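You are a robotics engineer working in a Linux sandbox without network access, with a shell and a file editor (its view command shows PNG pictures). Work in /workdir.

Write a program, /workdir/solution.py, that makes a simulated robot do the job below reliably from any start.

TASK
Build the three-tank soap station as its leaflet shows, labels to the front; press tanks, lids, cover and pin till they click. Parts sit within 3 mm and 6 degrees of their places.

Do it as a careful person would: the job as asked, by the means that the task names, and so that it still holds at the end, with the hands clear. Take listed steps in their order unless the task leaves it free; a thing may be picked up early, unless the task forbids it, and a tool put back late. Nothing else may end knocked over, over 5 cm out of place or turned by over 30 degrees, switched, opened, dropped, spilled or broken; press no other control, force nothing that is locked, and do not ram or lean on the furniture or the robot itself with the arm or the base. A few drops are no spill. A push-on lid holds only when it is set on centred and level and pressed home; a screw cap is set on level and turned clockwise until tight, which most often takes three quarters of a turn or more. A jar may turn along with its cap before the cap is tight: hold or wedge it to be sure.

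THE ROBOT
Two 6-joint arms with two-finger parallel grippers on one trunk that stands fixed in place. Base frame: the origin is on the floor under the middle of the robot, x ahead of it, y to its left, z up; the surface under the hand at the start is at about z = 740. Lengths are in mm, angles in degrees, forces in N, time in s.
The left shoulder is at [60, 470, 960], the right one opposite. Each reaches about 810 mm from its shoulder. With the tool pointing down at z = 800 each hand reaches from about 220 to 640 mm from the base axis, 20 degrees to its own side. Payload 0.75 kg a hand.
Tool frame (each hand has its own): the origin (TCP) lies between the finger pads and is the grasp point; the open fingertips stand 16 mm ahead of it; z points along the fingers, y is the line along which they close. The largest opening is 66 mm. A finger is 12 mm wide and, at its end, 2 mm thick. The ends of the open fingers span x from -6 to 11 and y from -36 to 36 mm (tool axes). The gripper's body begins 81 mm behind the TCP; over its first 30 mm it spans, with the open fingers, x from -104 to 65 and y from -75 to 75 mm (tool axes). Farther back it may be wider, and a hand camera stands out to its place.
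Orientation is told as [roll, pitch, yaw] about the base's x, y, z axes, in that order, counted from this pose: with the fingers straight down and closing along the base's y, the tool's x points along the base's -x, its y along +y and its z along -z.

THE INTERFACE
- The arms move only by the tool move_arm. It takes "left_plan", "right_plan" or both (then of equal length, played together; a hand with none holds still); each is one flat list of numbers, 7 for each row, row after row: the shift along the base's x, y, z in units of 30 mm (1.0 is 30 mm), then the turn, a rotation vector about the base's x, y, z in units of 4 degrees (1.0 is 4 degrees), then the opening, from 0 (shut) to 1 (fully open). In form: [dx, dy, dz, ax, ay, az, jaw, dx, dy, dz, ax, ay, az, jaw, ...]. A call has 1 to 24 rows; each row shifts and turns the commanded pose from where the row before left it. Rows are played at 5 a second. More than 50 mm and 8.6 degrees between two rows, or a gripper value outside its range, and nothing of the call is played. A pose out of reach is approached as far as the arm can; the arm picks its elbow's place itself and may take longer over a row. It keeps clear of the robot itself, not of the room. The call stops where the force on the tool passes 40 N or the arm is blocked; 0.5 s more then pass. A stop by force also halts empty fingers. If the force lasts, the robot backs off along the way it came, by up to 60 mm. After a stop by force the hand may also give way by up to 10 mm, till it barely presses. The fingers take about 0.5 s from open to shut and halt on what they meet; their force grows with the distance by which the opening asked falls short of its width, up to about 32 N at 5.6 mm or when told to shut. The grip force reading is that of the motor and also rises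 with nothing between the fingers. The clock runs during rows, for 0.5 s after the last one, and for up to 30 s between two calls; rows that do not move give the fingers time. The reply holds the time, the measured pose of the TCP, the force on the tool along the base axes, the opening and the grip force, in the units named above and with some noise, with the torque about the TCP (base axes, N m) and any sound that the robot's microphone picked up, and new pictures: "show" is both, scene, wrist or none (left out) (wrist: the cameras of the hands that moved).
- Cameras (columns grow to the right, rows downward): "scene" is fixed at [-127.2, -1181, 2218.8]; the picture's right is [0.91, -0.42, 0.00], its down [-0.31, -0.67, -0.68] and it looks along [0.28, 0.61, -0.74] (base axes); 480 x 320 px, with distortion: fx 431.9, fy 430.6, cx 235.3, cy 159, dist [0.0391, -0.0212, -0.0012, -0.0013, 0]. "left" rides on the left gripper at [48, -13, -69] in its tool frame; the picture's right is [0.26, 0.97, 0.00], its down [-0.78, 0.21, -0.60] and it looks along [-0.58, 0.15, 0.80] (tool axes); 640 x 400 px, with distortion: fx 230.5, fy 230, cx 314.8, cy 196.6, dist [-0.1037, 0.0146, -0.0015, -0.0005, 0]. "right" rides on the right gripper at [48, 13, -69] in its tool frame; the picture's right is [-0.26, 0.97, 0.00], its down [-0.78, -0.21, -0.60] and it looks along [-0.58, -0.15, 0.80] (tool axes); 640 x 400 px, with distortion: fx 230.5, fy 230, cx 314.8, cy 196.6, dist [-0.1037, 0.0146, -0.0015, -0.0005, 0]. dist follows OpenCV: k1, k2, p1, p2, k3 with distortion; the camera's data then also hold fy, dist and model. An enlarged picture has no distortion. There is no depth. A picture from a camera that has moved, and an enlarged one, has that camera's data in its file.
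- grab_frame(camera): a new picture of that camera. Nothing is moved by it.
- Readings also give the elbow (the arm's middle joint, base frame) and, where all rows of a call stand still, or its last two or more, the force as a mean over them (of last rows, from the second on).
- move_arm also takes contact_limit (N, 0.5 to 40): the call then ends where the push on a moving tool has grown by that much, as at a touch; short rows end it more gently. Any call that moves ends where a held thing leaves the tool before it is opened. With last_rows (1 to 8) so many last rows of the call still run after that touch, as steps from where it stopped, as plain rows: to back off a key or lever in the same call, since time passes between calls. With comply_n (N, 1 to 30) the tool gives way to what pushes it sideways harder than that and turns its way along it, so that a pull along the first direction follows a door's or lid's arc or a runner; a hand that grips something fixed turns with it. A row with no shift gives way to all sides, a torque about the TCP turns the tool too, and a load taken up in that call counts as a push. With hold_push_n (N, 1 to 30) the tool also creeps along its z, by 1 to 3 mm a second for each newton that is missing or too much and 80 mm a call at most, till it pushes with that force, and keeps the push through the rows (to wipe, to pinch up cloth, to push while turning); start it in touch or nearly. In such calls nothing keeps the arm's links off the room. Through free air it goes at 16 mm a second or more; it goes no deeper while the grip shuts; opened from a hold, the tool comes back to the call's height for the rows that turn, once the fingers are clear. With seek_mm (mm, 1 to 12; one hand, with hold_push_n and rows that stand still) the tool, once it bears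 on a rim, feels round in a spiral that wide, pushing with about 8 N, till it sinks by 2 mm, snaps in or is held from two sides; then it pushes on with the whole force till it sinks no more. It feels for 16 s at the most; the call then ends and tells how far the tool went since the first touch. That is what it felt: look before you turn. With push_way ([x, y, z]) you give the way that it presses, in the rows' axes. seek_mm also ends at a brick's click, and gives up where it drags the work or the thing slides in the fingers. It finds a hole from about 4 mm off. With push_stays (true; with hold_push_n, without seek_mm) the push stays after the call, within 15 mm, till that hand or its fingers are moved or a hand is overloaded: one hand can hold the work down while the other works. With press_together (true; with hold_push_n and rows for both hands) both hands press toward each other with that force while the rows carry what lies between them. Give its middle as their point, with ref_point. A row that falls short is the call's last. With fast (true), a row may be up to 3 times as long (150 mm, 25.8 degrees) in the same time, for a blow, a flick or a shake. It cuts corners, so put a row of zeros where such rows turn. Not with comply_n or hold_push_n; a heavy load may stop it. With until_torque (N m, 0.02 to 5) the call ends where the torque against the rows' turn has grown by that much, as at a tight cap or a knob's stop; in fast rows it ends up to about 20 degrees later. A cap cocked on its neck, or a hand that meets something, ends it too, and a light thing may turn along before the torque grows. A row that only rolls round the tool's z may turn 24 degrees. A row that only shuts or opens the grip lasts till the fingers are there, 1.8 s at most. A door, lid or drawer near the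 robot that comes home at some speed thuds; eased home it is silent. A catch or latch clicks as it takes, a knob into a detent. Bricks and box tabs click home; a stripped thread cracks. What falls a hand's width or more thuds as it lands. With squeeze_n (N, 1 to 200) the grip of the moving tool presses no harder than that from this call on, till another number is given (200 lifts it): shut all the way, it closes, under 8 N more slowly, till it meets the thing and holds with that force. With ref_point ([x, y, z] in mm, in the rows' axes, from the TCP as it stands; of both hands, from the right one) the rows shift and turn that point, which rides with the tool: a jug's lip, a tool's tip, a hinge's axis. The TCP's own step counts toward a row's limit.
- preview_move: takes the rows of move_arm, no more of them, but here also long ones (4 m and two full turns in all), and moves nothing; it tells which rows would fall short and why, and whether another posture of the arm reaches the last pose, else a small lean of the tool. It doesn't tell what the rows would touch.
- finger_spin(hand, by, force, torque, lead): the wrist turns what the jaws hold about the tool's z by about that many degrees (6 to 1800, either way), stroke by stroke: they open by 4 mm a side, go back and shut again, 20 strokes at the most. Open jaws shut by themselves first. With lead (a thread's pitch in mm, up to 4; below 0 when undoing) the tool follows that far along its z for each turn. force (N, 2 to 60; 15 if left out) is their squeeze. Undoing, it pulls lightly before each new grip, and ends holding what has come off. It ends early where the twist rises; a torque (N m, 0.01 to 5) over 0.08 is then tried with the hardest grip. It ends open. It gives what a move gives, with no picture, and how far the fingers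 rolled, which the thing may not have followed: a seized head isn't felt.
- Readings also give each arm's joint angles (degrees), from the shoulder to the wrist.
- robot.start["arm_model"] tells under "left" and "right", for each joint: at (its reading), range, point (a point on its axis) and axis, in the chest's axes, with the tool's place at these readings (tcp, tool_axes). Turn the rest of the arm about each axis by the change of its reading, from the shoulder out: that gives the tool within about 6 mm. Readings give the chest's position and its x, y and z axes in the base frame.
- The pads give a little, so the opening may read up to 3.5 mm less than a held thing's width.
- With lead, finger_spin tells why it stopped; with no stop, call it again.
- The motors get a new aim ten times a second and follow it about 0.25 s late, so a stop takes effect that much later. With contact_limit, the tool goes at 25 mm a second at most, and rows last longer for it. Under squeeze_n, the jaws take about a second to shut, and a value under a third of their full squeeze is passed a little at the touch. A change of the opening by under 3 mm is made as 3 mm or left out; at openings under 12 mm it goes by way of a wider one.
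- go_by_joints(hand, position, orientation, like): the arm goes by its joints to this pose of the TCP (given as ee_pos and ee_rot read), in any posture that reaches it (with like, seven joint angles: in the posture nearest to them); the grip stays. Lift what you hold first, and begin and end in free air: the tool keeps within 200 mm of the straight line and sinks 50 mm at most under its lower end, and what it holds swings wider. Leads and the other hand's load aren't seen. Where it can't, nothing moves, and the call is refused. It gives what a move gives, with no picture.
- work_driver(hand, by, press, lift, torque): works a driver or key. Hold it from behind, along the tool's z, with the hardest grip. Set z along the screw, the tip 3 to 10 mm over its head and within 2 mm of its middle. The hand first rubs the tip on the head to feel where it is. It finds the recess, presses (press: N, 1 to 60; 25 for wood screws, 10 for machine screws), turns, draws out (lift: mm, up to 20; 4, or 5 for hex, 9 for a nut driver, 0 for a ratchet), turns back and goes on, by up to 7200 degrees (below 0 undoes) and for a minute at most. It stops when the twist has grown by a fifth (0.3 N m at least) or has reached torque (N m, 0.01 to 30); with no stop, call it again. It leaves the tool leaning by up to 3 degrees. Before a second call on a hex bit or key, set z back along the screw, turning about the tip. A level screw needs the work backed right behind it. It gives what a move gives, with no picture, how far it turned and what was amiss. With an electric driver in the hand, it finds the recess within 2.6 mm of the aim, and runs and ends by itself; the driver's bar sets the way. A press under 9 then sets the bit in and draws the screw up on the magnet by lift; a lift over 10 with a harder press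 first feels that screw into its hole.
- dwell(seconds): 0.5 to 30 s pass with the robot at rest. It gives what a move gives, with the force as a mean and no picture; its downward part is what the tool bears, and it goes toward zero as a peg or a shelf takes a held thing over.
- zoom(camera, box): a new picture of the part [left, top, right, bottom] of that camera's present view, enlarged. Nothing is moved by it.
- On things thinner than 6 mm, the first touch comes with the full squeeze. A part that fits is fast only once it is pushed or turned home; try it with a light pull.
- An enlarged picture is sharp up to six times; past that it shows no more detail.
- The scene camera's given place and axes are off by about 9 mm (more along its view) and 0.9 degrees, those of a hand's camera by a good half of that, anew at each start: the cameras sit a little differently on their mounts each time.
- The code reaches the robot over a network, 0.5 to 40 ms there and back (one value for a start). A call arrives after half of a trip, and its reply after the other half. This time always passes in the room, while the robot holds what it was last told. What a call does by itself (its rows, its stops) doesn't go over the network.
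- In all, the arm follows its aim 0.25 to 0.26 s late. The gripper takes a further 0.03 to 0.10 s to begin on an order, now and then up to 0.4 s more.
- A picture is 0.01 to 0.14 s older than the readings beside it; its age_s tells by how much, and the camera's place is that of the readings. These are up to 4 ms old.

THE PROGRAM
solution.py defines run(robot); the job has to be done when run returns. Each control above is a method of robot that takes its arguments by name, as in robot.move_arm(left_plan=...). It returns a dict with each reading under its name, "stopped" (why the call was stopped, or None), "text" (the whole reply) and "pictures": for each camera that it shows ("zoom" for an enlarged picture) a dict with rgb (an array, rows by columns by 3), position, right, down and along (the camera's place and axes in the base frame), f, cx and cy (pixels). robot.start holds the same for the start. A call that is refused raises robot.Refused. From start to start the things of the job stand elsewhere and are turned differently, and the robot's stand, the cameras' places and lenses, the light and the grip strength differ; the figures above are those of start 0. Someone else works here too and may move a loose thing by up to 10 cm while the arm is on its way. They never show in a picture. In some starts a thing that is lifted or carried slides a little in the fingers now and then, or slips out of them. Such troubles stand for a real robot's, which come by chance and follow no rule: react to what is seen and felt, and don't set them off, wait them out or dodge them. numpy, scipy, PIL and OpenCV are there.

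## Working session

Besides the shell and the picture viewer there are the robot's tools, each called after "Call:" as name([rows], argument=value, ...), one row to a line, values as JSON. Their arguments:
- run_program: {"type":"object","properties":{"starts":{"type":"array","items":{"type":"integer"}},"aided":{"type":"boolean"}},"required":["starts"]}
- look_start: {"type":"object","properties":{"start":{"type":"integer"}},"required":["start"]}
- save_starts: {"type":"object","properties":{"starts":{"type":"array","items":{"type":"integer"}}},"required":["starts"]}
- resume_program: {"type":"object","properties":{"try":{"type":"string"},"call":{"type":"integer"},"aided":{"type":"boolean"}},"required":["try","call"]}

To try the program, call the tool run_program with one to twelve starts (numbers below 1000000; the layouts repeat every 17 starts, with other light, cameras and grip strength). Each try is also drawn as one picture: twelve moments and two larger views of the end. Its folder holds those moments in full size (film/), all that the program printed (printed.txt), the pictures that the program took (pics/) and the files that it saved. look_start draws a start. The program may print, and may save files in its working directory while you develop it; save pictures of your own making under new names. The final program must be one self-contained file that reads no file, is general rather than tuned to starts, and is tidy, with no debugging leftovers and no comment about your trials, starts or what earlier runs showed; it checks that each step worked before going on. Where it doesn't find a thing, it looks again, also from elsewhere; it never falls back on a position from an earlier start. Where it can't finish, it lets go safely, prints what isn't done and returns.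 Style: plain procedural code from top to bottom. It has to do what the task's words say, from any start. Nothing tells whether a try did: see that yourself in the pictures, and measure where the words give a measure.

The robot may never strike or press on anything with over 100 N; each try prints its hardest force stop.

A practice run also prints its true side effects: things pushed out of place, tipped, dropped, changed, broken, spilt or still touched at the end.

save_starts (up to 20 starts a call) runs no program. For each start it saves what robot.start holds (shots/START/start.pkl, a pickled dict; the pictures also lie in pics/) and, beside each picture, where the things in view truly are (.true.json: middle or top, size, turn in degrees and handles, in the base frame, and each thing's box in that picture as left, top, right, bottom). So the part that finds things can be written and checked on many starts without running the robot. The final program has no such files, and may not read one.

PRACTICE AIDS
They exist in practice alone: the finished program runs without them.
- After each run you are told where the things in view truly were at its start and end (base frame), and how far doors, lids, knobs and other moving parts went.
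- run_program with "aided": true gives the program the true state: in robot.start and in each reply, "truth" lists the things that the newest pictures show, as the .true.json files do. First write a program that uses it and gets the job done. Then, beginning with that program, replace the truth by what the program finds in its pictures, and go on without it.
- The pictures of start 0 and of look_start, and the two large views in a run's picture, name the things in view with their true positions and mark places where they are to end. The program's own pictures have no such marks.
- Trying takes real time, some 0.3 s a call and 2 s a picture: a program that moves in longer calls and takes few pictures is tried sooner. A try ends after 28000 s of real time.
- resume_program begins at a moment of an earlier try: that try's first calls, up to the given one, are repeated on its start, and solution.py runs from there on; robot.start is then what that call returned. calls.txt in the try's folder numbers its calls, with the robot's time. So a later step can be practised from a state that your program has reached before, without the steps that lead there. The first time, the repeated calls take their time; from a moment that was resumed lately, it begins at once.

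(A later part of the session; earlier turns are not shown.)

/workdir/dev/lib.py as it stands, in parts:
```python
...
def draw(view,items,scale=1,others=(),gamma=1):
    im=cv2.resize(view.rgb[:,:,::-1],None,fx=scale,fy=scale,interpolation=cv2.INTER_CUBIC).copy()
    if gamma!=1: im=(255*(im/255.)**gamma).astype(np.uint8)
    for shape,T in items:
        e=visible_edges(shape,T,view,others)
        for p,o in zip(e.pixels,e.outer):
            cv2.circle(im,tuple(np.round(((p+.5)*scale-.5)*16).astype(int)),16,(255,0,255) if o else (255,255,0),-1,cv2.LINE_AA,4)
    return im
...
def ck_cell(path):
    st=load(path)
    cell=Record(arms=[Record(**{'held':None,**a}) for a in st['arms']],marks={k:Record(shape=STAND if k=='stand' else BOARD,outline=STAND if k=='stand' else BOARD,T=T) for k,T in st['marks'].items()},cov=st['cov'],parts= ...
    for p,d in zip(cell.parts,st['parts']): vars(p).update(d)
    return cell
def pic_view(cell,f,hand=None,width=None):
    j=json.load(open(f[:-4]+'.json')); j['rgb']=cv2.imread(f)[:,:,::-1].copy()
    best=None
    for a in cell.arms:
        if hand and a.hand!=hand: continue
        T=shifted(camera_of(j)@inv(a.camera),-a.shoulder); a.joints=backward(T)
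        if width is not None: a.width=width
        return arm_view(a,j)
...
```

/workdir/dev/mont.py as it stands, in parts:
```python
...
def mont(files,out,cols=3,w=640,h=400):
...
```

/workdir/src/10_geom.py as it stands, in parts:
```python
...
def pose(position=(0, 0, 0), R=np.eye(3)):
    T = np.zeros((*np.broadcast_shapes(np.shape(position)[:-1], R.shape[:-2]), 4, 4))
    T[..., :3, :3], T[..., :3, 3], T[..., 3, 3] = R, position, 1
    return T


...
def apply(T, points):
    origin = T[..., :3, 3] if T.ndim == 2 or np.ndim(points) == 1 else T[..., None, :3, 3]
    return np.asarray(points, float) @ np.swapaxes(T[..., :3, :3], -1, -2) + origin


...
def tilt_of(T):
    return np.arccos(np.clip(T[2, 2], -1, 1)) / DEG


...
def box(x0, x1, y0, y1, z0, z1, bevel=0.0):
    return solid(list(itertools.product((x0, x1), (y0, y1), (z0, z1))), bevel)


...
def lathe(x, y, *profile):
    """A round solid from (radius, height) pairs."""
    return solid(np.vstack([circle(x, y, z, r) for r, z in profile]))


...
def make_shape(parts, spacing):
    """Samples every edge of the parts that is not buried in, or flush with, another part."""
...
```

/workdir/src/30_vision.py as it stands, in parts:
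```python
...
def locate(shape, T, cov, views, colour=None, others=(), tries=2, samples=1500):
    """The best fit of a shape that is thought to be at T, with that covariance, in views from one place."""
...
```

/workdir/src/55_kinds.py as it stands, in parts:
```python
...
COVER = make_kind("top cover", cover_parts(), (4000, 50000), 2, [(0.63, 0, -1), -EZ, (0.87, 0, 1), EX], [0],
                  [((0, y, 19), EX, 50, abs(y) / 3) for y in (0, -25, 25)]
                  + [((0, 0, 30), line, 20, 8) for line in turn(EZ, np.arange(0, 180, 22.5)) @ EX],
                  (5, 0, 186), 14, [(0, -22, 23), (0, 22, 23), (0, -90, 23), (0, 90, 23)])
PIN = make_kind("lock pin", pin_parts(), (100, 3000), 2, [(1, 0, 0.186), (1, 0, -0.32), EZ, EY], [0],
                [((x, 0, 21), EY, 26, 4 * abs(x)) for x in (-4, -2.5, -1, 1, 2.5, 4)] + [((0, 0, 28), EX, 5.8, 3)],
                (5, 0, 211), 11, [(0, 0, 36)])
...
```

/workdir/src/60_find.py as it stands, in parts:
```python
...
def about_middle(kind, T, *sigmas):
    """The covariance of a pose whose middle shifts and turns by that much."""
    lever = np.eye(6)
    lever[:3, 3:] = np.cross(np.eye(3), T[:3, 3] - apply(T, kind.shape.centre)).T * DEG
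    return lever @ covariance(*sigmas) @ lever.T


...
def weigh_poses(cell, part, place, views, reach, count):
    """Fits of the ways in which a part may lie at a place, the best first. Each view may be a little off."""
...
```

```bash
cd /workdir; cat src/80_work.py
```

```text
# ----------------------------------------------------------------------------
# Taking, putting down and fitting parts
# ----------------------------------------------------------------------------

def around(part, T, margin):
    return apply(T, part.shape.centre + (part.shape.corners - part.shape.centre) * (1 + margin / part.shape.radius))


def held_pose(arm):
    return tool_pose(arm) @ arm.in_hand


def still_holds(arm):
    return arm.held is not None and arm.width > max(arm.grip_width - 6, 0.4)


def sight_load(cell, arm, views):
    """Measures how the part sits in the hand. Tells whether it was seen there."""
    part, tool = arm.held, tool_pose(arm, views[0].joints)
    if not still_holds(arm):
        raise Trouble(f"the {part.name} has slipped out of the fingers")
    T, others = tool @ arm.in_hand, things_in_sight(cell)
    spread = np.kron(np.eye(2), tool[:3, :3])
    spread[:3, 3:] = np.cross(tool[:3, :3].T, T[:3, 3] - apply(tool, PAD)).T * DEG
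    refresh(views)
    fits = []
    for doubt in ((1.5, 0.6, 1.5, 1.5, 3, 1.5), (6, 1.5, 6, 4, 15, 4)):
        fits.append(locate(part.shape, T, spread @ covariance(*doubt) @ spread.T, views, part.colour, others, 3))
        note("load", part.name, round(fits[-1].score, 2), fits[-1].count, step_between(arm.in_hand, inv(tool) @ fits[-1].T))
        if fits[0].worth > 0.2 * fits[0].count:
            break
    fit = fits[-1] if fits[-1].worth > fits[0].worth + 0.04 * fits[0].count else fits[0]
    if fit.worth > 0.06 * fit.count > 2:
        arm.in_hand = inv(tool) @ fit.T
    return fit.worth > 0.06 * fit.count > 2


def take(cell, part, move):
    """Comes up to a part, looks at it once more, grips it and lifts it."""
    arm, known = move.arm, [other for other in cell.parts if other.T is not None]
    part.T, arm.opening = part.T @ move.twist, jaw_for(move.width)
    travel(cell, arm, joints_for(arm, part.T @ move.grip @ BACK_OFF))
    wide = photograph(cell, arm)
    sight_marks(cell, arm, [wide])
    drop_the_vanished(cell, wide)
    if any(other.T is None for other in known):
        raise Trouble("something has been moved")
    fit = locate(part.shape, part.T, about_middle(part.kind, part.T, 2.5, 2.5, 2, 1.5, 1.5, 2.5),
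                 close_up(cell, arm, around(part, part.T, 12)) or [wide], part.colour, things_in_sight(cell, part), 3)
    note("take", part.name, round(fit.score, 2), fit.count, step_between(part.T, fit.T))
    part.sure = False
    if fit.worth < 0.05 * fit.count + 1:
        raise Trouble(f"the {part.name} does not lie as it did")
    part.T, tool, way = fit.T, fit.T @ move.grip, way_from(cell, part)
    arm.way_back = [tool @ BACK_OFF]
    move_tool(cell, arm, tool @ pose((0, 0, -16)))
    settle(cell, arm, tool @ pose((0, 0, -16)), 1.5)
    move_tool(cell, arm, tool, 5.0)
    settle(cell, arm, tool, 1.0, 3)
    note("at grip", step_between(tool, tool_pose(arm)))
    set_jaw(cell, arm, 0.0)
    note("width", arm.width, move.width)
    if not max(move.width - 4.5, 0.4) < arm.width < move.width + 2:
        raise Trouble(f"the fingers missed the {part.name}")
    slip = step_between(inv(move.grip), inv(tool_pose(arm)) @ part.T)
    arm.held, arm.in_hand, arm.grip_width = part, stepped(inv(move.grip), slip * [1, 0, 1, 0, 0, 0]), move.width
    arm.way_back = [shifted(tool, shift) for shift in way[-2::-1]]
    move_tool(cell, arm, shifted(tool_pose(arm), 6 * unit(way[-2])), 3.0)
    draw_back(cell, arm)
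    if not sight_load(cell, arm, close_up(cell, arm, around(part, held_pose(arm), 10))):
        raise Trouble(f"the {part.name} is not seen in the hand")


def draw_back(cell, arm):
    """Takes the hand out to free air by the way that was noted as it went in."""
    while arm.way_back:
        move_tool(cell, arm, arm.way_back[0], 6.0)
        del arm.way_back[0]


def release(cell, arm):
    """Opens the fingers a little and draws the hand back."""
    arm.held.T, arm.held = held_pose(arm), None
    arm.way_back = [tool_pose(arm) @ pose((0, 0, -10)), tool_pose(arm) @ BACK_OFF]
    set_jaw(cell, arm, jaw_for(arm.grip_width - 3))
    draw_back(cell, arm)


def put_down(cell, arm, T):
    part, above = arm.held, shifted(T, way_to_rest(arm.held.kind)[0])
    travel(cell, arm, joints_for(arm, above @ inv(arm.in_hand)))
    views = [photograph(cell, arm)]
    sight_marks(cell, arm, views)
    seen = sight_load(cell, arm, views)
    tool, arm.way_back = T @ inv(arm.in_hand), [above @ inv(arm.in_hand)]
    move_tool(cell, arm, shifted(tool, 6 * EZ))
    settle(cell, arm, shifted(tool, 6 * EZ), 1.5)
    push(cell, arm, shifted(tool, -1.5 * EZ), -EZ, 0.0)
    note("put", step_between(T, held_pose(arm)))
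    drive(cell, arm, [arm.joints], np.zeros(6))
    release(cell, arm)
    part.T, part.sure, part.shunned = T, seen, [entry for entry in part.shunned if entry[2] == 1]


def set_aside(cell, arm):
    """Puts the held part on a free spot that the present grip allows, or else back where it was."""
    part, way = arm.held, way_to_rest(arm.held.kind)
    spots = (relay_poses(cell, part, 3)[:, None] @ part.kind.turns).reshape(-1, 4, 4)
    tools = spots @ inv(arm.in_hand)
    costs = posture_cost(arm, tools, way) + 60 * (1 + tools[:, 2, 2])
    free = (spots[i] for i in np.argsort(costs)[:100]
            if costs[i] < np.inf and crowding_cost(cell, arm, part, tools[i], arm.grip_width, way) < 30)
    put_down(cell, arm, next(free, part.T))
    part.sure = False


def outline_station(cell):
    """Adds the parts that are firmly in place to the edges by which the stand is sighted."""
    firm = [moved_parts(part.kind.solids, part.seat[:3, 3]) for part in cell.parts
            if part.done and part.kind not in (PAN, PLATE)]
    cell.marks["stand"].outline = make_shape(sum(firm, stand_parts()), 3)


def sight_stand(cell, arm, views):
    return sight_mark(cell, "stand", views, blockers_for(cell, arm, cell.marks["stand"]), 0.3)


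def aim_at_seat(cell, arm, seat, must_see):
    """The tool's pose that seats the held part, from pictures that show both it and the stand."""
    part, wide = arm.held, photograph(cell, arm)
    near = np.vstack([around(part, held_pose(arm), 15), around(part, cell.marks["stand"].T @ seat, 15)])
    views = [wide] + close_up(cell, arm, near)
    stand = sight_stand(cell, arm, views)
    if not sight_load(cell, arm, views) and must_see:
        raise Trouble(f"the {part.name} is not seen in the hand")
    if stand is None and must_see:
        raise Trouble("the stand is not seen where it was")
    return (cell.marks["stand"].T if stand is None else stand) @ seat @ inv(arm.in_hand)


def push(cell, arm, tool, way, force):
    """Drives the tool toward a pose with that much force on top. Gives how far it stays short."""
    path = line_path(arm, tool, 4.0)
    drive(cell, arm, np.vstack([path, path[-1:]]), torque_for(arm, way * force))
    miss = step_between(tool_pose(arm), tool)
    note("push", force, miss, cell.reply[arm.hand + "_contact_force"], arm.width)
    return miss[:3] @ way


def feel_in(cell, arm, tool, depth):
    """Lowers the part till it has entered its hole, trying round the aim where it sits on the rim."""
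    back, across = cell.marks["stand"].T[:3, :2].T
    for x, y in ((0, 0), (0, 0), (0.9, 0), (-0.9, 0), (0, 1.2), (0, -1.2), (1.8, 0.6), (-1.8, -0.6)):
        aim = shifted(tool, x * back + y * across)
        above = shifted(aim, (depth + 3) * EZ)
        move_tool(cell, arm, above, 4.0)
        settle(cell, arm, above, 0.8, 3)
        note("above", step_between(above, tool_pose(arm)))
        entered = shifted(aim, max(depth - 8, 0) * EZ)
        if any(push(cell, arm, entered, -EZ, force) < 3 + (depth > 8) for force in (1.5, 4.0)):
            return aim
    raise Trouble(f"the {arm.held.name} does not find its hole")


def press_home(cell, arm, tool, full):
    """Presses down harder and harder: in full, or till a snap is heard. Tells whether one was."""
    cell.heard = ""
    try:
        for force in (5, 10, 15, 20, 24, 27, 30):
            push(cell, arm, shifted(tool, EZ * max(tool_pose(arm)[2, 3] - tool[2, 3] - 2, 0)), -EZ, force)
            if force_on(cell, arm) > 32 or (not full and force > 12 and "snap" in cell.heard):
                break
    except Trouble as trouble:
        print(trouble)
    drive(cell, arm, [arm.joints], torque_for(arm, -3 * EZ))
    return "snap" in cell.heard


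def insert(cell, arm, seat):
    """Carries the held part to the stand and works it into its seat (a pose in the stand's frame)."""
    part, kind = arm.held, arm.held.kind
    way = [pose(shift) @ seat for shift in way_to_seat(kind)]
    travel(cell, arm, joints_for(arm, cell.marks["stand"].T @ way[0] @ inv(arm.in_hand)))
    over = aim_at_seat(cell, arm, way[1], True)
    arm.way_back = [over, tool_pose(arm)]
    move_tool(cell, arm, over)
    tool = aim_at_seat(cell, arm, seat, False)
    if kind is PAN:
        back = cell.marks["stand"].T[:3, 0]
        for shift in (-28 * back + 3 * EZ, -12 * back + 1.5 * EZ):
            move_tool(cell, arm, shifted(tool, shift), 5.0)
            settle(cell, arm, shifted(tool, shift), 0.8)
        push(cell, arm, shifted(tool, -0.3 * EZ), back, 0.0)
    else:
        tool = feel_in(cell, arm, tool, kind.depth)
        push(cell, arm, tool, -EZ, 2.0)
    if kind.press is None:
        drive(cell, arm, [arm.joints], np.zeros(6))
    else:
        part.clicked = any(press_home(cell, arm, tool, False) for _ in range(2))
    part.fitted = True
    doubt_mark(cell, "stand", 1.0, 0.4)
    release(cell, arm)


def pressing_pose(cell, part, spot):
    """The hand and the tool pose in which the shut fingertips best reach a spot from above."""
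    ways = sphere_directions(160)
    R = (frames_along(-ways[ways[:, 2] > 0.55])[:, None] @ turn(EZ, np.arange(0, 360, 30))).reshape(-1, 3, 3)
    tips = np.array([(-2, 0, 16), (8.1, 0, 16)]) @ R.transpose(0, 2, 1)
    lower = 0.5 + np.clip((tips[:, 0, 2] - tips[:, 1, 2]) / 3, -0.5, 0.5)[:, None]
    tools = pose(spot - (1 - lower) * tips[:, 0] - lower * tips[:, 1], R)
    way, offers = np.array([(0, 0, 25), (0, 0, 4.0)]), []
    for arm in cell.arms:
        swing = np.abs(joints_for(arm, tools) - arm.joints).sum(1)
        costs = posture_cost(arm, tools, way) + 60 * (1 + R[:, 2, 2]) + 0.05 * swing
        for i in np.argsort(costs)[:12]:
            if np.isfinite(costs[i]):
                offers.append((costs[i] + crowding_cost(cell, arm, None, shifted(tools[i], 3 * EZ), 0, way), arm, tools[i]))
    cost, arm, tool = min(offers, key=lambda offer: offer[0], default=(np.inf, None, None))
    if cost == np.inf:
        raise Trouble(f"no hand can press on the {part.name}")
    return arm, tool


def press_on(cell, part, point):
    """Presses a part home with the tips of the shut fingers."""
    arm, tool = pressing_pose(cell, part, apply(part.T, point))
    tool, arm.opening = inv(part.T) @ tool, jaw_for(20)
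    travel(cell, arm, joints_for(arm, shifted(part.T @ tool, 28 * EZ)))
    sight_stand(cell, arm, [photograph(cell, arm)])
    set_jaw(cell, arm, 0.0)
    tool = part.T @ tool
    move_tool(cell, arm, shifted(tool, 7 * EZ))
    settle(cell, arm, shifted(tool, 7 * EZ), 1.2)
    arm.way_back = [shifted(tool, 12 * EZ), shifted(tool, 30 * EZ)]
    push(cell, arm, tool, -EZ, 1.0)
    part.clicked |= press_home(cell, arm, shifted(tool, -4 * EZ), part.kind is not PIN)
    doubt_mark(cell, "stand", 0.7, 0.3)
    draw_back(cell, arm)


def seen_in_stand(cell, part, toward):
    """The pose of a fitted part in the stand's frame, seen from one side; none where it is not seen."""
    stand, target = cell.marks["stand"], apply(seat_of(cell, part), part.shape.centre)
    for arm in sorted(cell.arms, key=lambda arm: -np.abs(arm.joints - arm.parked).max()):
        side = stand.T[:3, :3] @ np.multiply(toward, (1, arm.side, 1))
        posture = viewpoint(cell, arm, target, side, 170 + 0.5 * part.shape.radius, [stand, *cell.parts])
        if posture is not None:
            break
    else:
        return None
    arm.opening = FULL_WIDTH
    travel(cell, arm, posture)
    views = [photograph(cell, arm)] + close_up(cell, arm, around(part, part.T, 35))
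    seen = sight_stand(cell, arm, views)
    if seen is None:
        find_stand(cell)
        return None
    T = seen @ inv(stand.T) @ part.T
    fit = locate(part.shape, T, about_middle(part.kind, T, 1.5, 1.5, 2.5, 2, 2, 2), views, part.colour,
                 things_in_sight(cell, part), 3)
    note("seat", part.name, round(fit.score, 2), fit.count, round(fit.worth), step_between(nearest_seat(part, inv(seen) @ fit.T), inv(seen) @ fit.T))
    return inv(seen) @ fit.T if fit.worth > 0.06 * fit.count + 2 else None


def nearest_seat(part, T):
    seats = part.seat @ part.kind.turns
    return seats[gap(seats, T)[1].argmin()]


def seat_miss(cell, part):
    """How far the part's middle is from its place (in the stand's axes) and how far it is turned."""
    miss = np.full(3, np.inf), np.inf
    for toward in ((-1, 0.3, 0.75), (-1, -0.2, 0.45), (-0.7, 0.6, 0.9)):
        if (T := seen_in_stand(cell, part, toward)) is not None:
            seat, part.T = nearest_seat(part, T), cell.marks["stand"].T @ T
            miss = apply(T, part.shape.centre) - apply(seat, part.shape.centre), gap(seat, T)[1]
            if sits_home(*miss):
                part.T = cell.marks["stand"].T @ seat
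                break
    return miss


def sits_home(shift, angle):
    return np.linalg.norm(shift) < 2.2 and angle < 4.5


def secure(cell, part):
    """Checks a part in its seat, presses it again if need be, and gives it up for taking anew if that fails."""
    kind = part.kind
    if part.clicked and kind in (LID, COVER):
        press_on(cell, part, kind.press[0])
    for again in range(4):
        shift, angle = seat_miss(cell, part)
        if sits_home(shift, angle) and (part.clicked or not kind.press):
            break
        entered = np.linalg.norm(shift[:2]) < 4 and shift[2] < kind.depth - 1 and angle < 8
        if again == 3 or not kind.press or not entered:
            break
        press_on(cell, part, kind.press[(again + 1) % len(kind.press)])
    if not sits_home(shift, angle) and not (part.clicked and shift[2] < 3):
        part.fitted = part.sure = part.clicked = part.done = False
        raise Trouble(f"the {part.name} does not sit in its place")
    part.done = True
    outline_station(cell)


def fit_part(cell, part):
    """Takes a part from where it lies to its seat."""
    while not part.fitted:
        if not part.sure:
            inspect(cell, part)
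        moves = plan_moves(cell, part)
        if moves is None:
            part.sure = False
            raise Trouble(f"no grip takes the {part.name} to its seat")
        move = moves[0]
        note("plan", part.name, [(m.arm.hand, m.width, round(tilt_of(m.end @ m.grip)), round(tilt_of(m.end))) for m in moves])
        hand, seat = int(move.arm is cell.arms[1]), inv(cell.marks["stand"].T) @ move.end
        part.shunned.append((hand, move.grip, 0, 25))
        take(cell, part, move)
        if not move.final:
            put_down(cell, move.arm, move.end)
            continue
        part.shunned = [entry for entry in part.shunned if entry[2] == 1] + [(hand, move.grip, 1, 25)]
        try:
            insert(cell, move.arm, seat)
        except Trouble as trouble:
            if not still_holds(move.arm):
                raise
            print(trouble)
            draw_back(cell, move.arm)
            find_stand(cell)
            insert(cell, move.arm, seat)
    secure(cell, part)


def recover(cell):
    """Brings the hands out to free air, empty."""
    for arm in cell.arms:
        if arm.held is not None and not still_holds(arm):
            arm.held.T = held_pose(arm)
            lose(arm.held)
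            arm.held = None
        if arm.held is None and arm.way_back and arm.opening == 0 and arm.width > 1:
            set_jaw(cell, arm, jaw_for(arm.width))
        draw_back(cell, arm)
        if arm.held is not None:
            set_aside(cell, arm)


def do_step(cell, parts):
    """Fits the parts of one step of the leaflet, in whatever order works."""
    troubled = False
    while todo := [part for part in parts if not part.done]:
        part = min(todo, key=lambda part: (part.failures, part.T is None))
        if part.failures > 11:
            raise Trouble(f"the {part.name} could not be fitted")
        try:
            if troubled:
                recover(cell)
            troubled = False
            checkpoint(cell, part.name)
            if part.T is None or any(other.T is None and other.last is not None for other in cell.parts):
                find_missing(cell)
            if part.T is None:
                raise Trouble(f"the {part.name} is not found")
            fit_part(cell, part)
        except Trouble as trouble:
            print(trouble)
            note("TROUBLE", trouble)
            part.failures, troubled = part.failures + 1, True
```

```bash
cd /workdir; cat dev/lib.py; cat dev/fit_parts2.py; cat dev/mont.py
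```

```text
import glob,pickle,sys,os,json,time
for _f in sorted(glob.glob('/workdir/src/*.py')): exec(compile(open(_f).read(),_f,'exec'),globals())
sys.path.insert(0,'/workdir/dev')
from mont import mont
np.set_printoptions(precision=2,suppress=True,linewidth=170)
def load(f): return pickle.load(open(f,'rb'))
def draw(view,items,scale=1,others=(),gamma=1):
    im=cv2.resize(view.rgb[:,:,::-1],None,fx=scale,fy=scale,interpolation=cv2.INTER_CUBIC).copy()
    if gamma!=1: im=(255*(im/255.)**gamma).astype(np.uint8)
    for shape,T in items:
        e=visible_edges(shape,T,view,others)
        for p,o in zip(e.pixels,e.outer):
            cv2.circle(im,tuple(np.round(((p+.5)*scale-.5)*16).astype(int)),16,(255,0,255) if o else (255,255,0),-1,cv2.LINE_AA,4)
    return im
def fit_model(fn,P,free,obs,spacing=2,reaches=(12,8,5,4,3),colour=None,prior=None,verbose=True):
    """obs: list of dict(T=pose, views=[...], others=[], prior=6x6, colour); refines P[free] and the poses."""
    P=dict(P); P0=dict(P)
    for o in obs: o.setdefault('T0',o['T'])
    for reach in reaches:
        shape=make_shape(fn(Record(**P)),spacing)
        D=[]
        for k in free:
            Q=dict(P); Q[k]+=.01
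            c=(np.vstack([p.points for p in fn(Record(**Q))])-shape.corners)/.01
            s=shape.source; D.append(c[s[:,0].astype(int)]*(1-s[:,2:])+c[s[:,1].astype(int)]*s[:,2:])
        D=np.array(D).reshape(len(free),len(shape.points),3); dp=np.zeros(len(free)); n=len(free)
        sets=[]
        for i,o in enumerate(obs):
            for v in o['views']:
                off=getattr(v,'off',np.eye(4))
                e=visible_edges(shape,o['T']@off,v,o.get('others',()))
                if len(e.index)>3:
                    e.offsets,e.merits=edge_candidates(e,reach+1,o.get('colour',colour)); sets.append((i,e,off))
        for sigma in np.array([.6,.45,.3,.25,.25])*reach:
            N=n+6*len(obs); H=np.zeros((N,N)); g=np.zeros(N); tot=np.zeros((len(obs),2))
            for i,e,off in sets:
                T=obs[i]['T']; w=apply(T@off,e.points+np.einsum('k,kni->ni',dp,D[:,e.index]))
                miss,wt=match_edges(e,w,sigma); Jp=pixel_slopes(e,w,T[:3,3])
                J=np.c_[np.einsum('kni,ni->nk',D[:,e.index],Jp[:,:3]@(T@off)[:3,:3]),Jp]; ix=np.r_[np.arange(n),n+6*i+np.arange(6)]
                H[np.ix_(ix,ix)]+=J.T@(J*wt[:,None]); g[ix]+=J.T@(wt*miss); tot[i]+=wt.sum(),len(wt)
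            for i,o in enumerate(obs):
                pr=o.get('prior',information(10,10,10,5,5,5)); ix=n+6*i+np.arange(6)
                H[np.ix_(ix,ix)]+=pr; g[ix]+=pr@step_between(o['T'],o['T0'])
            H[np.arange(n),np.arange(n)]+=.5; g[:n]+=.5*(np.array([P0[k]-P[k] for k in free])-dp)
            x=np.linalg.solve(H,g); dp+=x[:n]
            for i,o in enumerate(obs): o['T']=stepped(o['T'],x[n+6*i:][:6])
        for k,d in zip(free,dp): P[k]+=d
    sd=np.sqrt(np.diag(np.linalg.inv(H)))
    if verbose: print(', '.join('%s=%.2f%s'%(k,P[k],'?' if s>.3 else '') for k,s in zip(free,sd))); print('scores',tot[:,0]/np.maximum(tot[:,1],1))
    return P,make_shape(fn(Record(**P)),spacing)
def note(*a): print(*a)
def unpack(run):
    arms,marks,S,truths,data=load(run+'/data.pkl'); A={a.hand:a for a in arms}; out=[]
    for name,t,vs in data:
        out.append((name,t,[Record(rgb=cv2.imdecode(v.jpg,1),K=v.K,size=v.size,arm=A[v.hand],joints=v.joints,cast=getattr(A[v.hand],'cast',{'left':(.05,-.1),'right':(.01,-.13)}[v.hand]),T=camera_pose(A[v.hand],v.joints),cache={}) for v in vs]))
    return marks,S,truths,out
def truths_of(s):
    th={}
    for c in ['scene','left','right']:
        for t in json.load(open(f'/workdir/shots/{s}/pics/000_{c}.true.json'))['things']: th[(t['name'],tuple(t['centre']))]=t
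    return list(th.values())
def truth_pose(kind,t):
    r=min(kind.rests,key=lambda r:abs(tilt_of(r)-t['tilt'])) if t['tilt']>45 else np.eye(4)
    R=turn(EZ,t['yaw']+90)@r[:3,:3]
    T=pose(np.array(t['centre'])-R@kind.shape.centre,R); low=apply(T,kind.shape.corners)[:,2].min()
    return shifted(T,[0,0,(t['foot_top_z'][0] if t['tilt']<45 or kind is PLATE else 750 if t['centre'][2]>752 else 740)-low])
def fake_cell(s):
    st=load(f'/workdir/shots/{s}/start.pkl'); th=truths_of(s); S=pose(np.array([t for t in th if t['name']=='tank stand'][0]['centre'])-[0,0,100])
    cell=Record(arms=[make_arm(st,h) for h in('left','right')],marks=dict(stand=Record(shape=STAND,T=S),board=Record(shape=BOARD,T=S)),parts=make_parts())
    for a in cell.arms: a.joints=a.parked
    for p in cell.parts:
        c=[t for t in th if t['name']==('pump unit' if p.kind is PUMP else p.name)]
        if c: th.remove(c[0]); p.T=truth_pose(p.kind,c[0])
    return cell
def unpack_views(A,vs):
    return [Record(rgb=cv2.imdecode(v.jpg,1),K=v.K,size=v.size,arm=A[v.hand],joints=v.joints,cast=A[v.hand].cast,fingers=finger_blockers(inv(stepped(A[v.hand].camera,A[v.hand].error[12:])),v.width),T=camera_pose(A[v.hand],v.joints),cache={}) for v in vs]
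def survey_cell(run):
    arms,marks,cov,vs=load(run+'/data.pkl')
    cell=Record(arms=arms,marks={k:Record(shape=STAND if k=='stand' else BOARD,outline=STAND if k=='stand' else BOARD,T=T) for k,T in marks.items()},cov=cov,parts=make_parts())
    return cell,unpack_views({a.hand:a for a in arms},vs)
def ck_cell(path):
    st=load(path)
    cell=Record(arms=[Record(**{'held':None,**a}) for a in st['arms']],marks={k:Record(shape=STAND if k=='stand' else BOARD,outline=STAND if k=='stand' else BOARD,T=T) for k,T in st['marks'].items()},cov=st['cov'],parts=make_parts(),heard='')
    for p,d in zip(cell.parts,st['parts']): vars(p).update(d)
    return cell
def pic_view(cell,f,hand=None,width=None):
    j=json.load(open(f[:-4]+'.json')); j['rgb']=cv2.imread(f)[:,:,::-1].copy()
    best=None
    for a in cell.arms:
        if hand and a.hand!=hand: continue
        T=shifted(camera_of(j)@inv(a.camera),-a.shoulder); a.joints=backward(T)
        if width is not None: a.width=width
        return arm_view(a,j)
def ck_views(ck):
    """the pictures taken from the posture in which a checkpoint was made"""
    cell=ck_cell(ck); out=[]
    for a in cell.arms:
        q=a.joints.copy(); C=pose(a.shoulder)@forward(q)[0]@a.camera
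        for f in sorted(glob.glob(os.path.dirname(ck)+'/pics/*.json')):
            j=json.load(open(f))
            if 'position' in j and np.linalg.norm(np.array(j['position'])-C[:3,3])<1.0 and np.abs(a.joints-a.parked).max()>10: out.append(pic_view(cell,f[:-5]+'.png',a.hand))
    return cell,out
exec(open('/workdir/dev/lib.py').read())
marks,S,tr,D=unpack('runs/013_start3'); off=marks['stand'][:3,3]-S
def pan(m):
    return [solid([(x,y*s,z) for x,y in((-m.d,m.W),(m.d-m.cx,m.W),(m.d,m.W-m.cy)) for s in(1,-1) for z in(0,m.f)]),box(-m.d,-m.d+m.t,-m.w,m.w,m.f,m.h,.3),box(m.d-m.t,m.d,-m.w,m.w,m.f,m.h,.3),box(-m.d,m.d,-m.w,-m.w+m.t,m.f,m.h,.3),box(-m.d,m.d,m.w-m.t,m.w,m.f,m.h,.3),box(-m.tx,-m.d,-m.tw,m.tw,m.t0,m.th,1)]
def pump(m):
    return [lathe(0,0,(m.rn,0),(m.rn,m.zn)),lathe(0,0,(m.rc,m.zn),(m.rb,m.zc),(m.rb,m.zf)),lathe(0,0,(m.rf,m.zf),(m.rf,m.zg)),lathe(0,0,(m.rs,m.zg),(m.rs,m.zs),(m.rt,m.zt)),lathe(0,0,(m.rs+.1,m.o0),(m.rs+.1,m.o1))]
def plate(m):
    return [box(m.x0,m.x1,-m.w,m.w,0,m.zb,1.2),box(m.b0,m.b1,-m.w,m.w,m.zb,m.zt,1.2),solid([(x,y*s,z) for y,z,c in((m.tw,m.zb,0),(m.tw,m.tz+m.cz,0),(m.tw-m.cy,m.tz,m.cx)) for s in(1,-1) for x in(m.t0+c,m.t1-c)])]
def pin(m):
    return [lathe(0,0,(m.rt,0),(m.rs,m.zc),(m.rs,m.z1)),lathe(0,0,(m.rc,m.z1),(m.rc,m.z2)),box(-m.t,m.t,-m.w,m.w,m.z2,m.zt,1.2)]
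def lid(m):
    return [box(-m.d,m.d,-m.w,m.w,m.zc,m.zt,1.2),box(-m.pd,m.pd,-m.pw,m.pw,0,m.zc,.8)]
def tank(m):
    return [box(-m.d,m.d,-m.w,m.w,0,m.f),box(-m.d,-m.d+m.t,-m.w,m.w,m.f,m.h),box(m.d-m.t,m.d,-m.w,m.w,m.f,m.h),box(-m.d,m.d,-m.w,-m.w+m.t,m.f,m.h),box(-m.d,m.d,m.w-m.t,m.w,m.f,m.h),
      outline(circle(0,0,0,m.r),-EZ),outline([(-m.d,y,z) for y,z in((-m.lw,m.l0),(m.lw,m.l0),(m.lw,m.l1),(-m.lw,m.l1))],-EX)]
def cover(m):
    return [box(-m.d,m.d,-m.w,m.w,m.z0,m.z1,1.5),lathe(0,0,(m.rk,m.z1),(m.rk,m.zk)),outline(circle(0,0,m.zk,m.rh))]+[lathe(0,y,(m.rp-1.2,0),(m.rp,2),(m.rp,m.z0)) for y in(-m.py,m.py)]

def obs(ids,T,shape,colour,sig=(1.,1.,.7,.3,.3,.3),first=(3,3,1,1,1,3)):
    O=[]; Ts=[]
    for i in ids:
        f=locate(shape,T,covariance(*first),D[i][2],colour,[(BOARD,marks['board'])],tries=3); print('lock',i,round(f.score,2),step_between(T,f.T)); Ts.append(f.T)
    M=stepped(T,np.median(step_between(T,np.array(Ts)),0))
    return [dict(T=t,T0=M,views=[D[i][2][-1]],prior=information(*sig),colour=colour,others=[(BOARD,marks['board'])]) for i,t in zip(ids,Ts)]
def P(c,yaw,z=750,R=np.eye(3)): return pose([c[0]+off[0],c[1]+off[1],z],turn(EZ,yaw+90)@R)
jobs=dict(
 plate=(plate,dict(x0=-10,x1=-1,w=22,zb=28,b0=-10.01,b1=10,zt=36,t0=4.8,t1=9.8,tw=15,tz=13.5,cz=3,cy=2.5,cx=.8),[((14,15,16,17,18),P((542,159),-79),'green'),((19,20,21,22,23),P((483,360),-90,754),'orange')]),
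 pin=(pin,dict(rt=2.3,rs=3.8,zc=2,z1=13,rc=7,z2=16,t=3.5,w=13,zt=36),[((29,30,31,32,33),None,'red')]),
 lid=(lid,dict(d=23,w=26,zc=8,zt=17,pd=20.5,pw=23.5),[((43,44,45,46,47),P((534,-271),-40),'green')]))
ims=[]
for n in sys.argv[1:]:
    fn,Q,sets=jobs[n]; sh=make_shape(fn(Record(**Q)),1.5); O=[]
    for ids,T,colour in sets:
        if T is None:
            t=D[ids[0]][1]; best=None
            for yaw in range(4):
              for tl in (t['tilt'],-t['tilt']):
                G=pose(np.array(t['centre'])+off,turn(EZ,t['yaw']+90*yaw)@turn(EY,tl))@pose(-sh.centre); f=locate(sh,G,covariance(2,2,2,3,3,3),D[ids[0]][2],colour,samples=500,tries=1)
                if best is None or f.score>best.score: best=f
            T=best.T; print(T)
        O+=obs(ids,T,sh,colour,**(dict(sig=(1,1,1,2,2,2),first=(2,2,2,3,3,3)) if n=='pin' else {}))
    print(n); Q,sh=fit_model(fn,Q,[k for k in Q if k not in('b0',)],O,spacing=1.,reaches=(24,18,14,10,8,5,4,3))
    ims+=[draw(o['views'][0],[(sh,o['T'])],gamma=.6) for o in O]
mont(ims,'dev/m.png',4,480,300)
import sys,cv2,numpy as np
def mont(files,out,cols=3,w=640,h=400):
    ims=[]
    for f in files:
        im=cv2.imread(f) if isinstance(f,str) else f
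        s=min(w/im.shape[1],h/im.shape[0]); 
        if abs(s-1)>.01: im=cv2.resize(im,None,fx=s,fy=s,interpolation=cv2.INTER_AREA)
        c=np.zeros((h,w,3),np.uint8); c[:im.shape[0],:im.shape[1]]=im[:h,:w]
        if isinstance(f,str): cv2.putText(c,f.split('/')[-1][:-4],(3,14),0,.5,(255,255,0),1)
        ims.append(c)
    while len(ims)%cols: ims.append(np.zeros((h,w,3),np.uint8))
    cv2.imwrite(out,np.vstack([np.hstack(ims[i:i+cols]) for i in range(0,len(ims),cols)]))
if __name__=='__main__':
    cols,w=int(sys.argv[1]),int(sys.argv[2])
    mont(sys.argv[3:],'/workdir/dev/m.png',cols,w,int(w*.625))
```

```bash
cd /workdir; ls runs/019_start0 runs/019_start0/pics | head -120; grep -v "   drive\| board " runs/019_start0/log.txt | cut -c1-170 | tail -75
```

```text
runs/019_start0:
calls.txt
ck_0709.pkl
ck_0762.pkl
ck_0812.pkl
film
film.png
log.txt
pics
printed.txt
solution.py

runs/019_start0/pics:
764_zoom.json
764_zoom.png
766_zoom.json
766_zoom.png
769_zoom.json
769_zoom.png
771_right.json
771_right.png
772_zoom.json
772_zoom.png
779_zoom.json
779_zoom.png
782_right.json
782_right.png
783_zoom.json
783_zoom.png
785_right.json
785_right.png
786_zoom.json
786_zoom.png
801_right.json
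801_right.png
817_right.json
817_right.png
818_zoom.json
818_zoom.png
820_zoom.json
820_zoom.png
823_zoom.json
823_zoom.png
825_right.json
825_right.png
826_zoom.json
826_zoom.png
835_zoom.json
835_zoom.png
839_right.json
839_right.png
840_zoom.json
840_zoom.png
843_right.json
843_right.png
844_zoom.json
844_zoom.png
860_right.json
860_right.png
861_zoom.json
861_zoom.png
863_right.json
863_right.png
864_zoom.json
864_zoom.png
866_right.json
866_right.png
867_zoom.json
867_zoom.png
709 CHECKPOINT top cover
714 inspect top cover 2 0.58 144 68 1
714 plan top cover [('right', np.float64(50.0), 140, 0)]
716 stand right 0.0 0 [0. 0. 0. 0. 0. 0.] [0.7 0.6 0.6 0.1 0.1 0.1]
717 take top cover 0.8 391 [ 2.2 -2.5 -2.5  0.2  0.8 -0.2]
720 at grip [ 0.3 -0.5 -0.6  0.1 -0.3 -0.1]
721 width 49.3 50.0
724 load top cover 0.77 294 [ 0.   0.2  0.4 -0.1  0.3 -0.1]
728 stand right 0.37 904 [-0.4  0.5 -0.5 -0.   0.   0.3] [0.7 0.6 0.6 0.1 0.1 0.1]
728 load top cover 0.67 602 [-0.  -0.   0.1  0.   0.   0.1]
731 stand right 0.0 0 [0. 0. 0. 0. 0. 0.] [0.5 0.5 0.5 0.1 0.1 0.1]
731 load top cover 0.62 598 [ 0.2 -0.1  0.2  0.1  0.3  0.1]
735 above [ 0.3 -0.6  0.1 -0.   0.1 -0. ]
736 push 1.5 [ 0.3  0.6 -1.1  0.2 -0.2 -0.1] [-2.1 -0.9 -1.8] 49.3
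737 push 2.0 [-0.1  0.  -2.7  0.  -0.  -0.1] [-0.2 -1.2  2.6] 49.3
738 push 5 [-0.2  0.1 -1.8 -0.1 -0.  -0. ] [ 0.5 -0.3  5.4] 49.3
739 push 10 [-0.1  0.  -1.8  0.   0.  -0.1] [-2.3 -1.5  9.8] 49.3
740 HEARD ['heard: snap'] None
740 push 15 [ 0.   0.3 -1.1  0.1 -0.  -0. ] [-3.1 -3.9 16.4] 49.3
746 stand right 0.0 0 [0. 0. 0. 0. 0. 0.] [1.2 1.2 0.5 0.1 0.1 0.4]
749 push 1.0 [-0.6 -0.4 -3.1 -0.1  0.1  0.3] [4.1 3.3 2.5] 0.0
750 push 5 [-0.6 -0.3 -1.7 -0.4  0.2  0.1] [-0.5  0.3  3.9] 0.0
751 push 10 [-0.6 -0.5 -2.1 -0.1  0.3  0.1] [-2.9 -0.9  7.9] 0.0
752 push 15 [-0.7 -0.5 -1.8  0.   0.4  0.2] [ 1.7  0.6 20.1] 0.0
753 push 20 [-0.7 -0.5 -2.   0.   0.3  0.2] [-1.5 -2.3 20.9] 0.0
754 push 24 [-0.7 -0.6 -2.   0.   0.4  0.1] [ 0.5  0.  27.5] 0.0
755 push 27 [-0.6 -0.5 -2.1  0.   0.4  0.1] [-3.6 -2.6 26.6] 0.0
756 push 30 [-0.7 -0.6 -1.9 -0.1  0.4 -0. ] [-0.1  0.6 35.1] 0.0
762 stand right 0.4 1438 [ 1.  -0.6  1.   0.  -0.1  0.1] [1.4 1.5 0.7 0.1 0.1 0.5]
762 seat top cover 0.61 1080 404 [ 0.  -0.1  1.   0.  -1.   0.1]
762 CHECKPOINT lock pin
767 inspect lock pin 2 0.36 57 -4 102
767 plan lock pin [('right', np.float64(26.0), 100, 0)]
769 stand right 0.28 58 [-2.1 -0.5 -1.1 -0.1  0.1 -0.4] [0.7 0.7 0.6 0.1 0.1 0.2]
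770 take lock pin 0.42 145 [-0.7 -0.8 -2.1 -0.3 -1.  -0.7]
775 at grip [ 0.9 -0.8  0.5 -0.1 -0.1 -0.3]
776 width 25.2 26.0
779 load lock pin 0.32 149 [ 1.6  0.3  0.7 -3.4  0.1 -0.5]
779 load lock pin 0.33 150 [ 1.6  0.3  0.7 -4.2  0.2 -0.6]
784 stand right 0.3 428 [ 0.6  2.4  2.2  0.6 -0.3 -0. ] [0.6 0.7 0.6 0.1 0.1 0.2]
784 load lock pin 0.33 291 [-0.2 -0.2  0.7 -0.8 -1.9 -0.6]
784 load lock pin 0.33 295 [-0.2 -0.2  0.7 -1.1 -1.9 -0.7]
787 stand right 0.24 351 [ 0.4  0.1  0.3  0.1 -0.  -0.1] [0.5 0.5 0.5 0.1 0.1 0.1]
787 load lock pin 0.34 286 [ 0.2  0.  -0.4  0.7  0.3 -0.2]
787 load lock pin 0.34 286 [ 0.2  0.1 -0.5  1.2  0.3 -0.1]
791 above [-0.   0.8  0.3  0.3 -0.  -0.1]
792 push 1.5 [-0.6  0.6 -5.3  0.   0.3  0.1] [-2.9 -3.3  2.5] 24.8
793 push 4.0 [-0.6  0.5 -3.2  0.3  0.2  0.1] [-2.6 -3.   5.2] 24.8
794 push 2.0 [-0.6  0.5 -6.1  0.3  0.4  0. ] [-2.8 -4.4  3. ] 24.8
795 push 5 [-0.5  0.6 -2.   0.4  0.3  0.1] [-0.2 -0.4  6.2] 24.8
796 push 10 [-0.3  0.6 -0.9  0.3  0.1  0.1] [-1.1 -2.7 10.6] 24.8
797 HEARD ['heard: snap'] None
797 push 15 [-0.6  0.3  2.1  0.5 -0.2  0.1] [ 1.   0.6 16.5] 24.8
804 stand right 0.41 1511 [-0.6 -1.1 -0.  -0.1 -0.1  0.1] [1.2 1.2 0.6 0.1 0.1 0.4]
804 seat lock pin 0.41 234 51 [ 6.2  1.4 -2.9  1.6 -2.5  1.8]
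807 stand right 0.43 1039 [ 0.   0.9  1.7  0.  -0.3 -0.1] [0.6 0.6 0.5 0.1 0.1 0.1]
807 seat lock pin 0.33 232 35 [ 9.5 -2.5 -3.6 -0.1 -2.1  0. ]
810 stand right 0.41 1218 [ 1.  -0.6 -0.2  0.  -0.  -0.3] [0.7 0.6 0.6 0.1 0.1 0.1]
810 seat lock pin 0.49 190 56 [ 4.6  2.8 -5.5  0.6 -0.4 -0.1]
812 CHECKPOINT end
```

```bash
cd /workdir; python3 dev/mont.py 3 620 runs/019_start0/pics/{835,840,844,861,864,867,823,820,786}_zoom.png
```

```text
(no output)
```

View /workdir/dev/m.png

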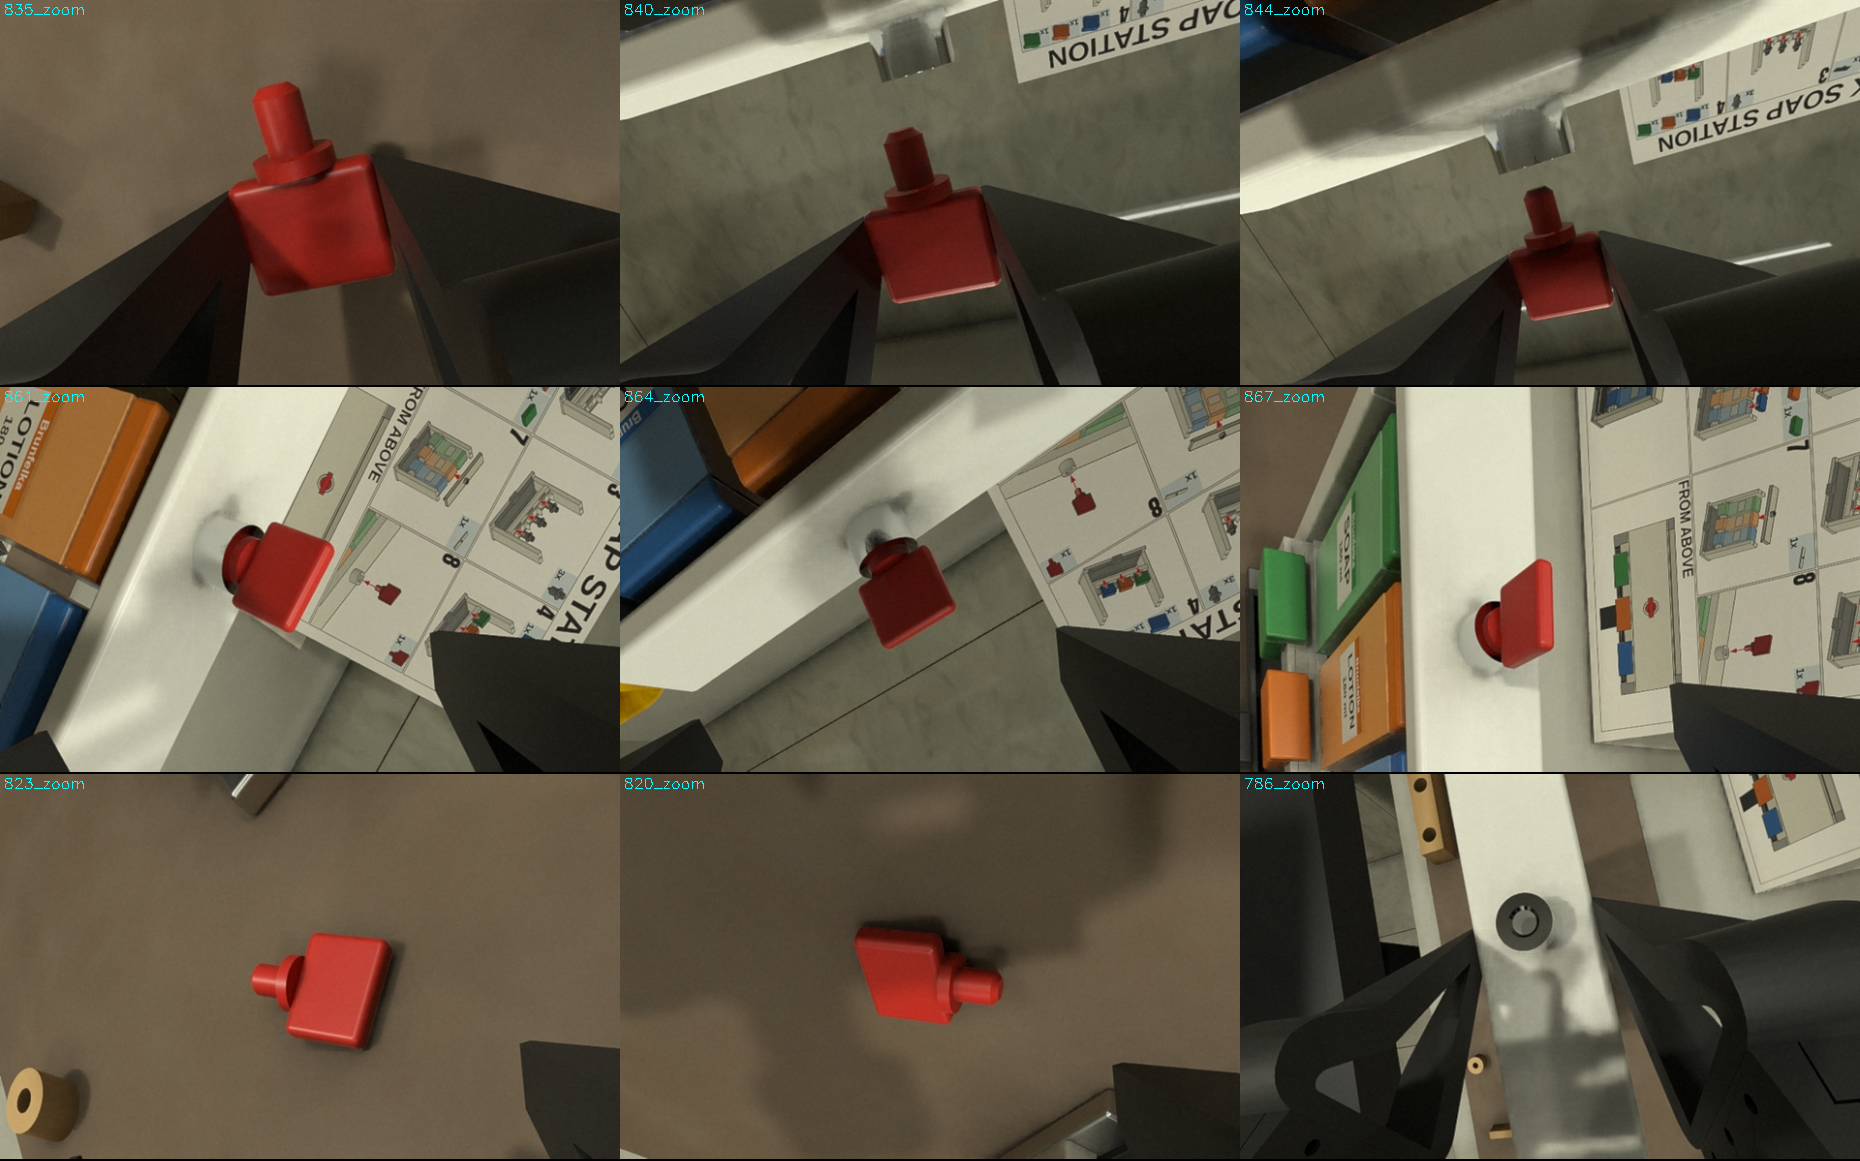

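```bash
cd /workdir; cat > dev/fit_pin.py <<'E'
exec(open('/workdir/dev/lib.py').read())
def note(*a): pass
R='runs/019_start0/'
cell=ck_cell(R+'ck_0812.pkl'); c0=ck_cell(R+'ck_0762.pkl')
pinT=c0.parts[-1].T; S=cell.marks['stand'].T
def pin(m):
    return [lathe(0,0,(m.rt,0),(m.rs,m.zc),(m.rs,m.z1)),lathe(0,0,(m.rc,m.z1),(m.rc,m.z2)),box(-m.t,m.t,-m.w,m.w,m.z2,m.zt,1.2)]
Q=dict(rt=2.5,rs=4,zc=1.6,z1=11,rc=7,z2=14,t=2.9,w=13,zt=36)
sh=make_shape(pin(Record(**Q)),1.)
ims=[];O=[]
for n in (818,820,823,826):
    v=pic_view(cell,R+'pics/%d_zoom.png'%n,'right',66 if n<826 else 36)
    p=cell.parts[-1]; p.T=None; p.fitted=False
    fits=weigh_poses(cell,p,apply(pinT,sh.centre),[v],10,8) if n==818 else fits
    f=locate(sh,fits[0].T,about_middle(PIN,fits[0].T,3,3,1.5,3,3,3),[v],'red',tries=3)
    print(n,f.score,f.T[:3,3],tilt_of(f.T)); ims.append(draw(v,[(sh,f.T)],gamma=.6))
for n in (861,864,867):
    v=pic_view(cell,R+'pics/%d_zoom.png'%n,'right',66)
    ims.append(draw(v,[(sh,S@pose((5,0,213))),(COVER.shape,S@pose((5,0,188)))],gamma=.6))
mont(ims,'dev/m.png',3,640,400)
E
export OMP_NUM_THREADS=1 OPENBLAS_NUM_THREADS=1; python3 dev/fit_pin.py
```

```text
818 0.4309697820121509 [ 391.13 -208.01  758.17] 101.17350629061869
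820 0.39678508942043716 [ 392.34 -207.36  756.01] 100.31125992528003
823 0.43463992604668417 [ 390.47 -204.13  757.03] 101.18394329605593
826 0.3825184118631069 [ 390.19 -206.68  757.52] 100.3808520522914
```

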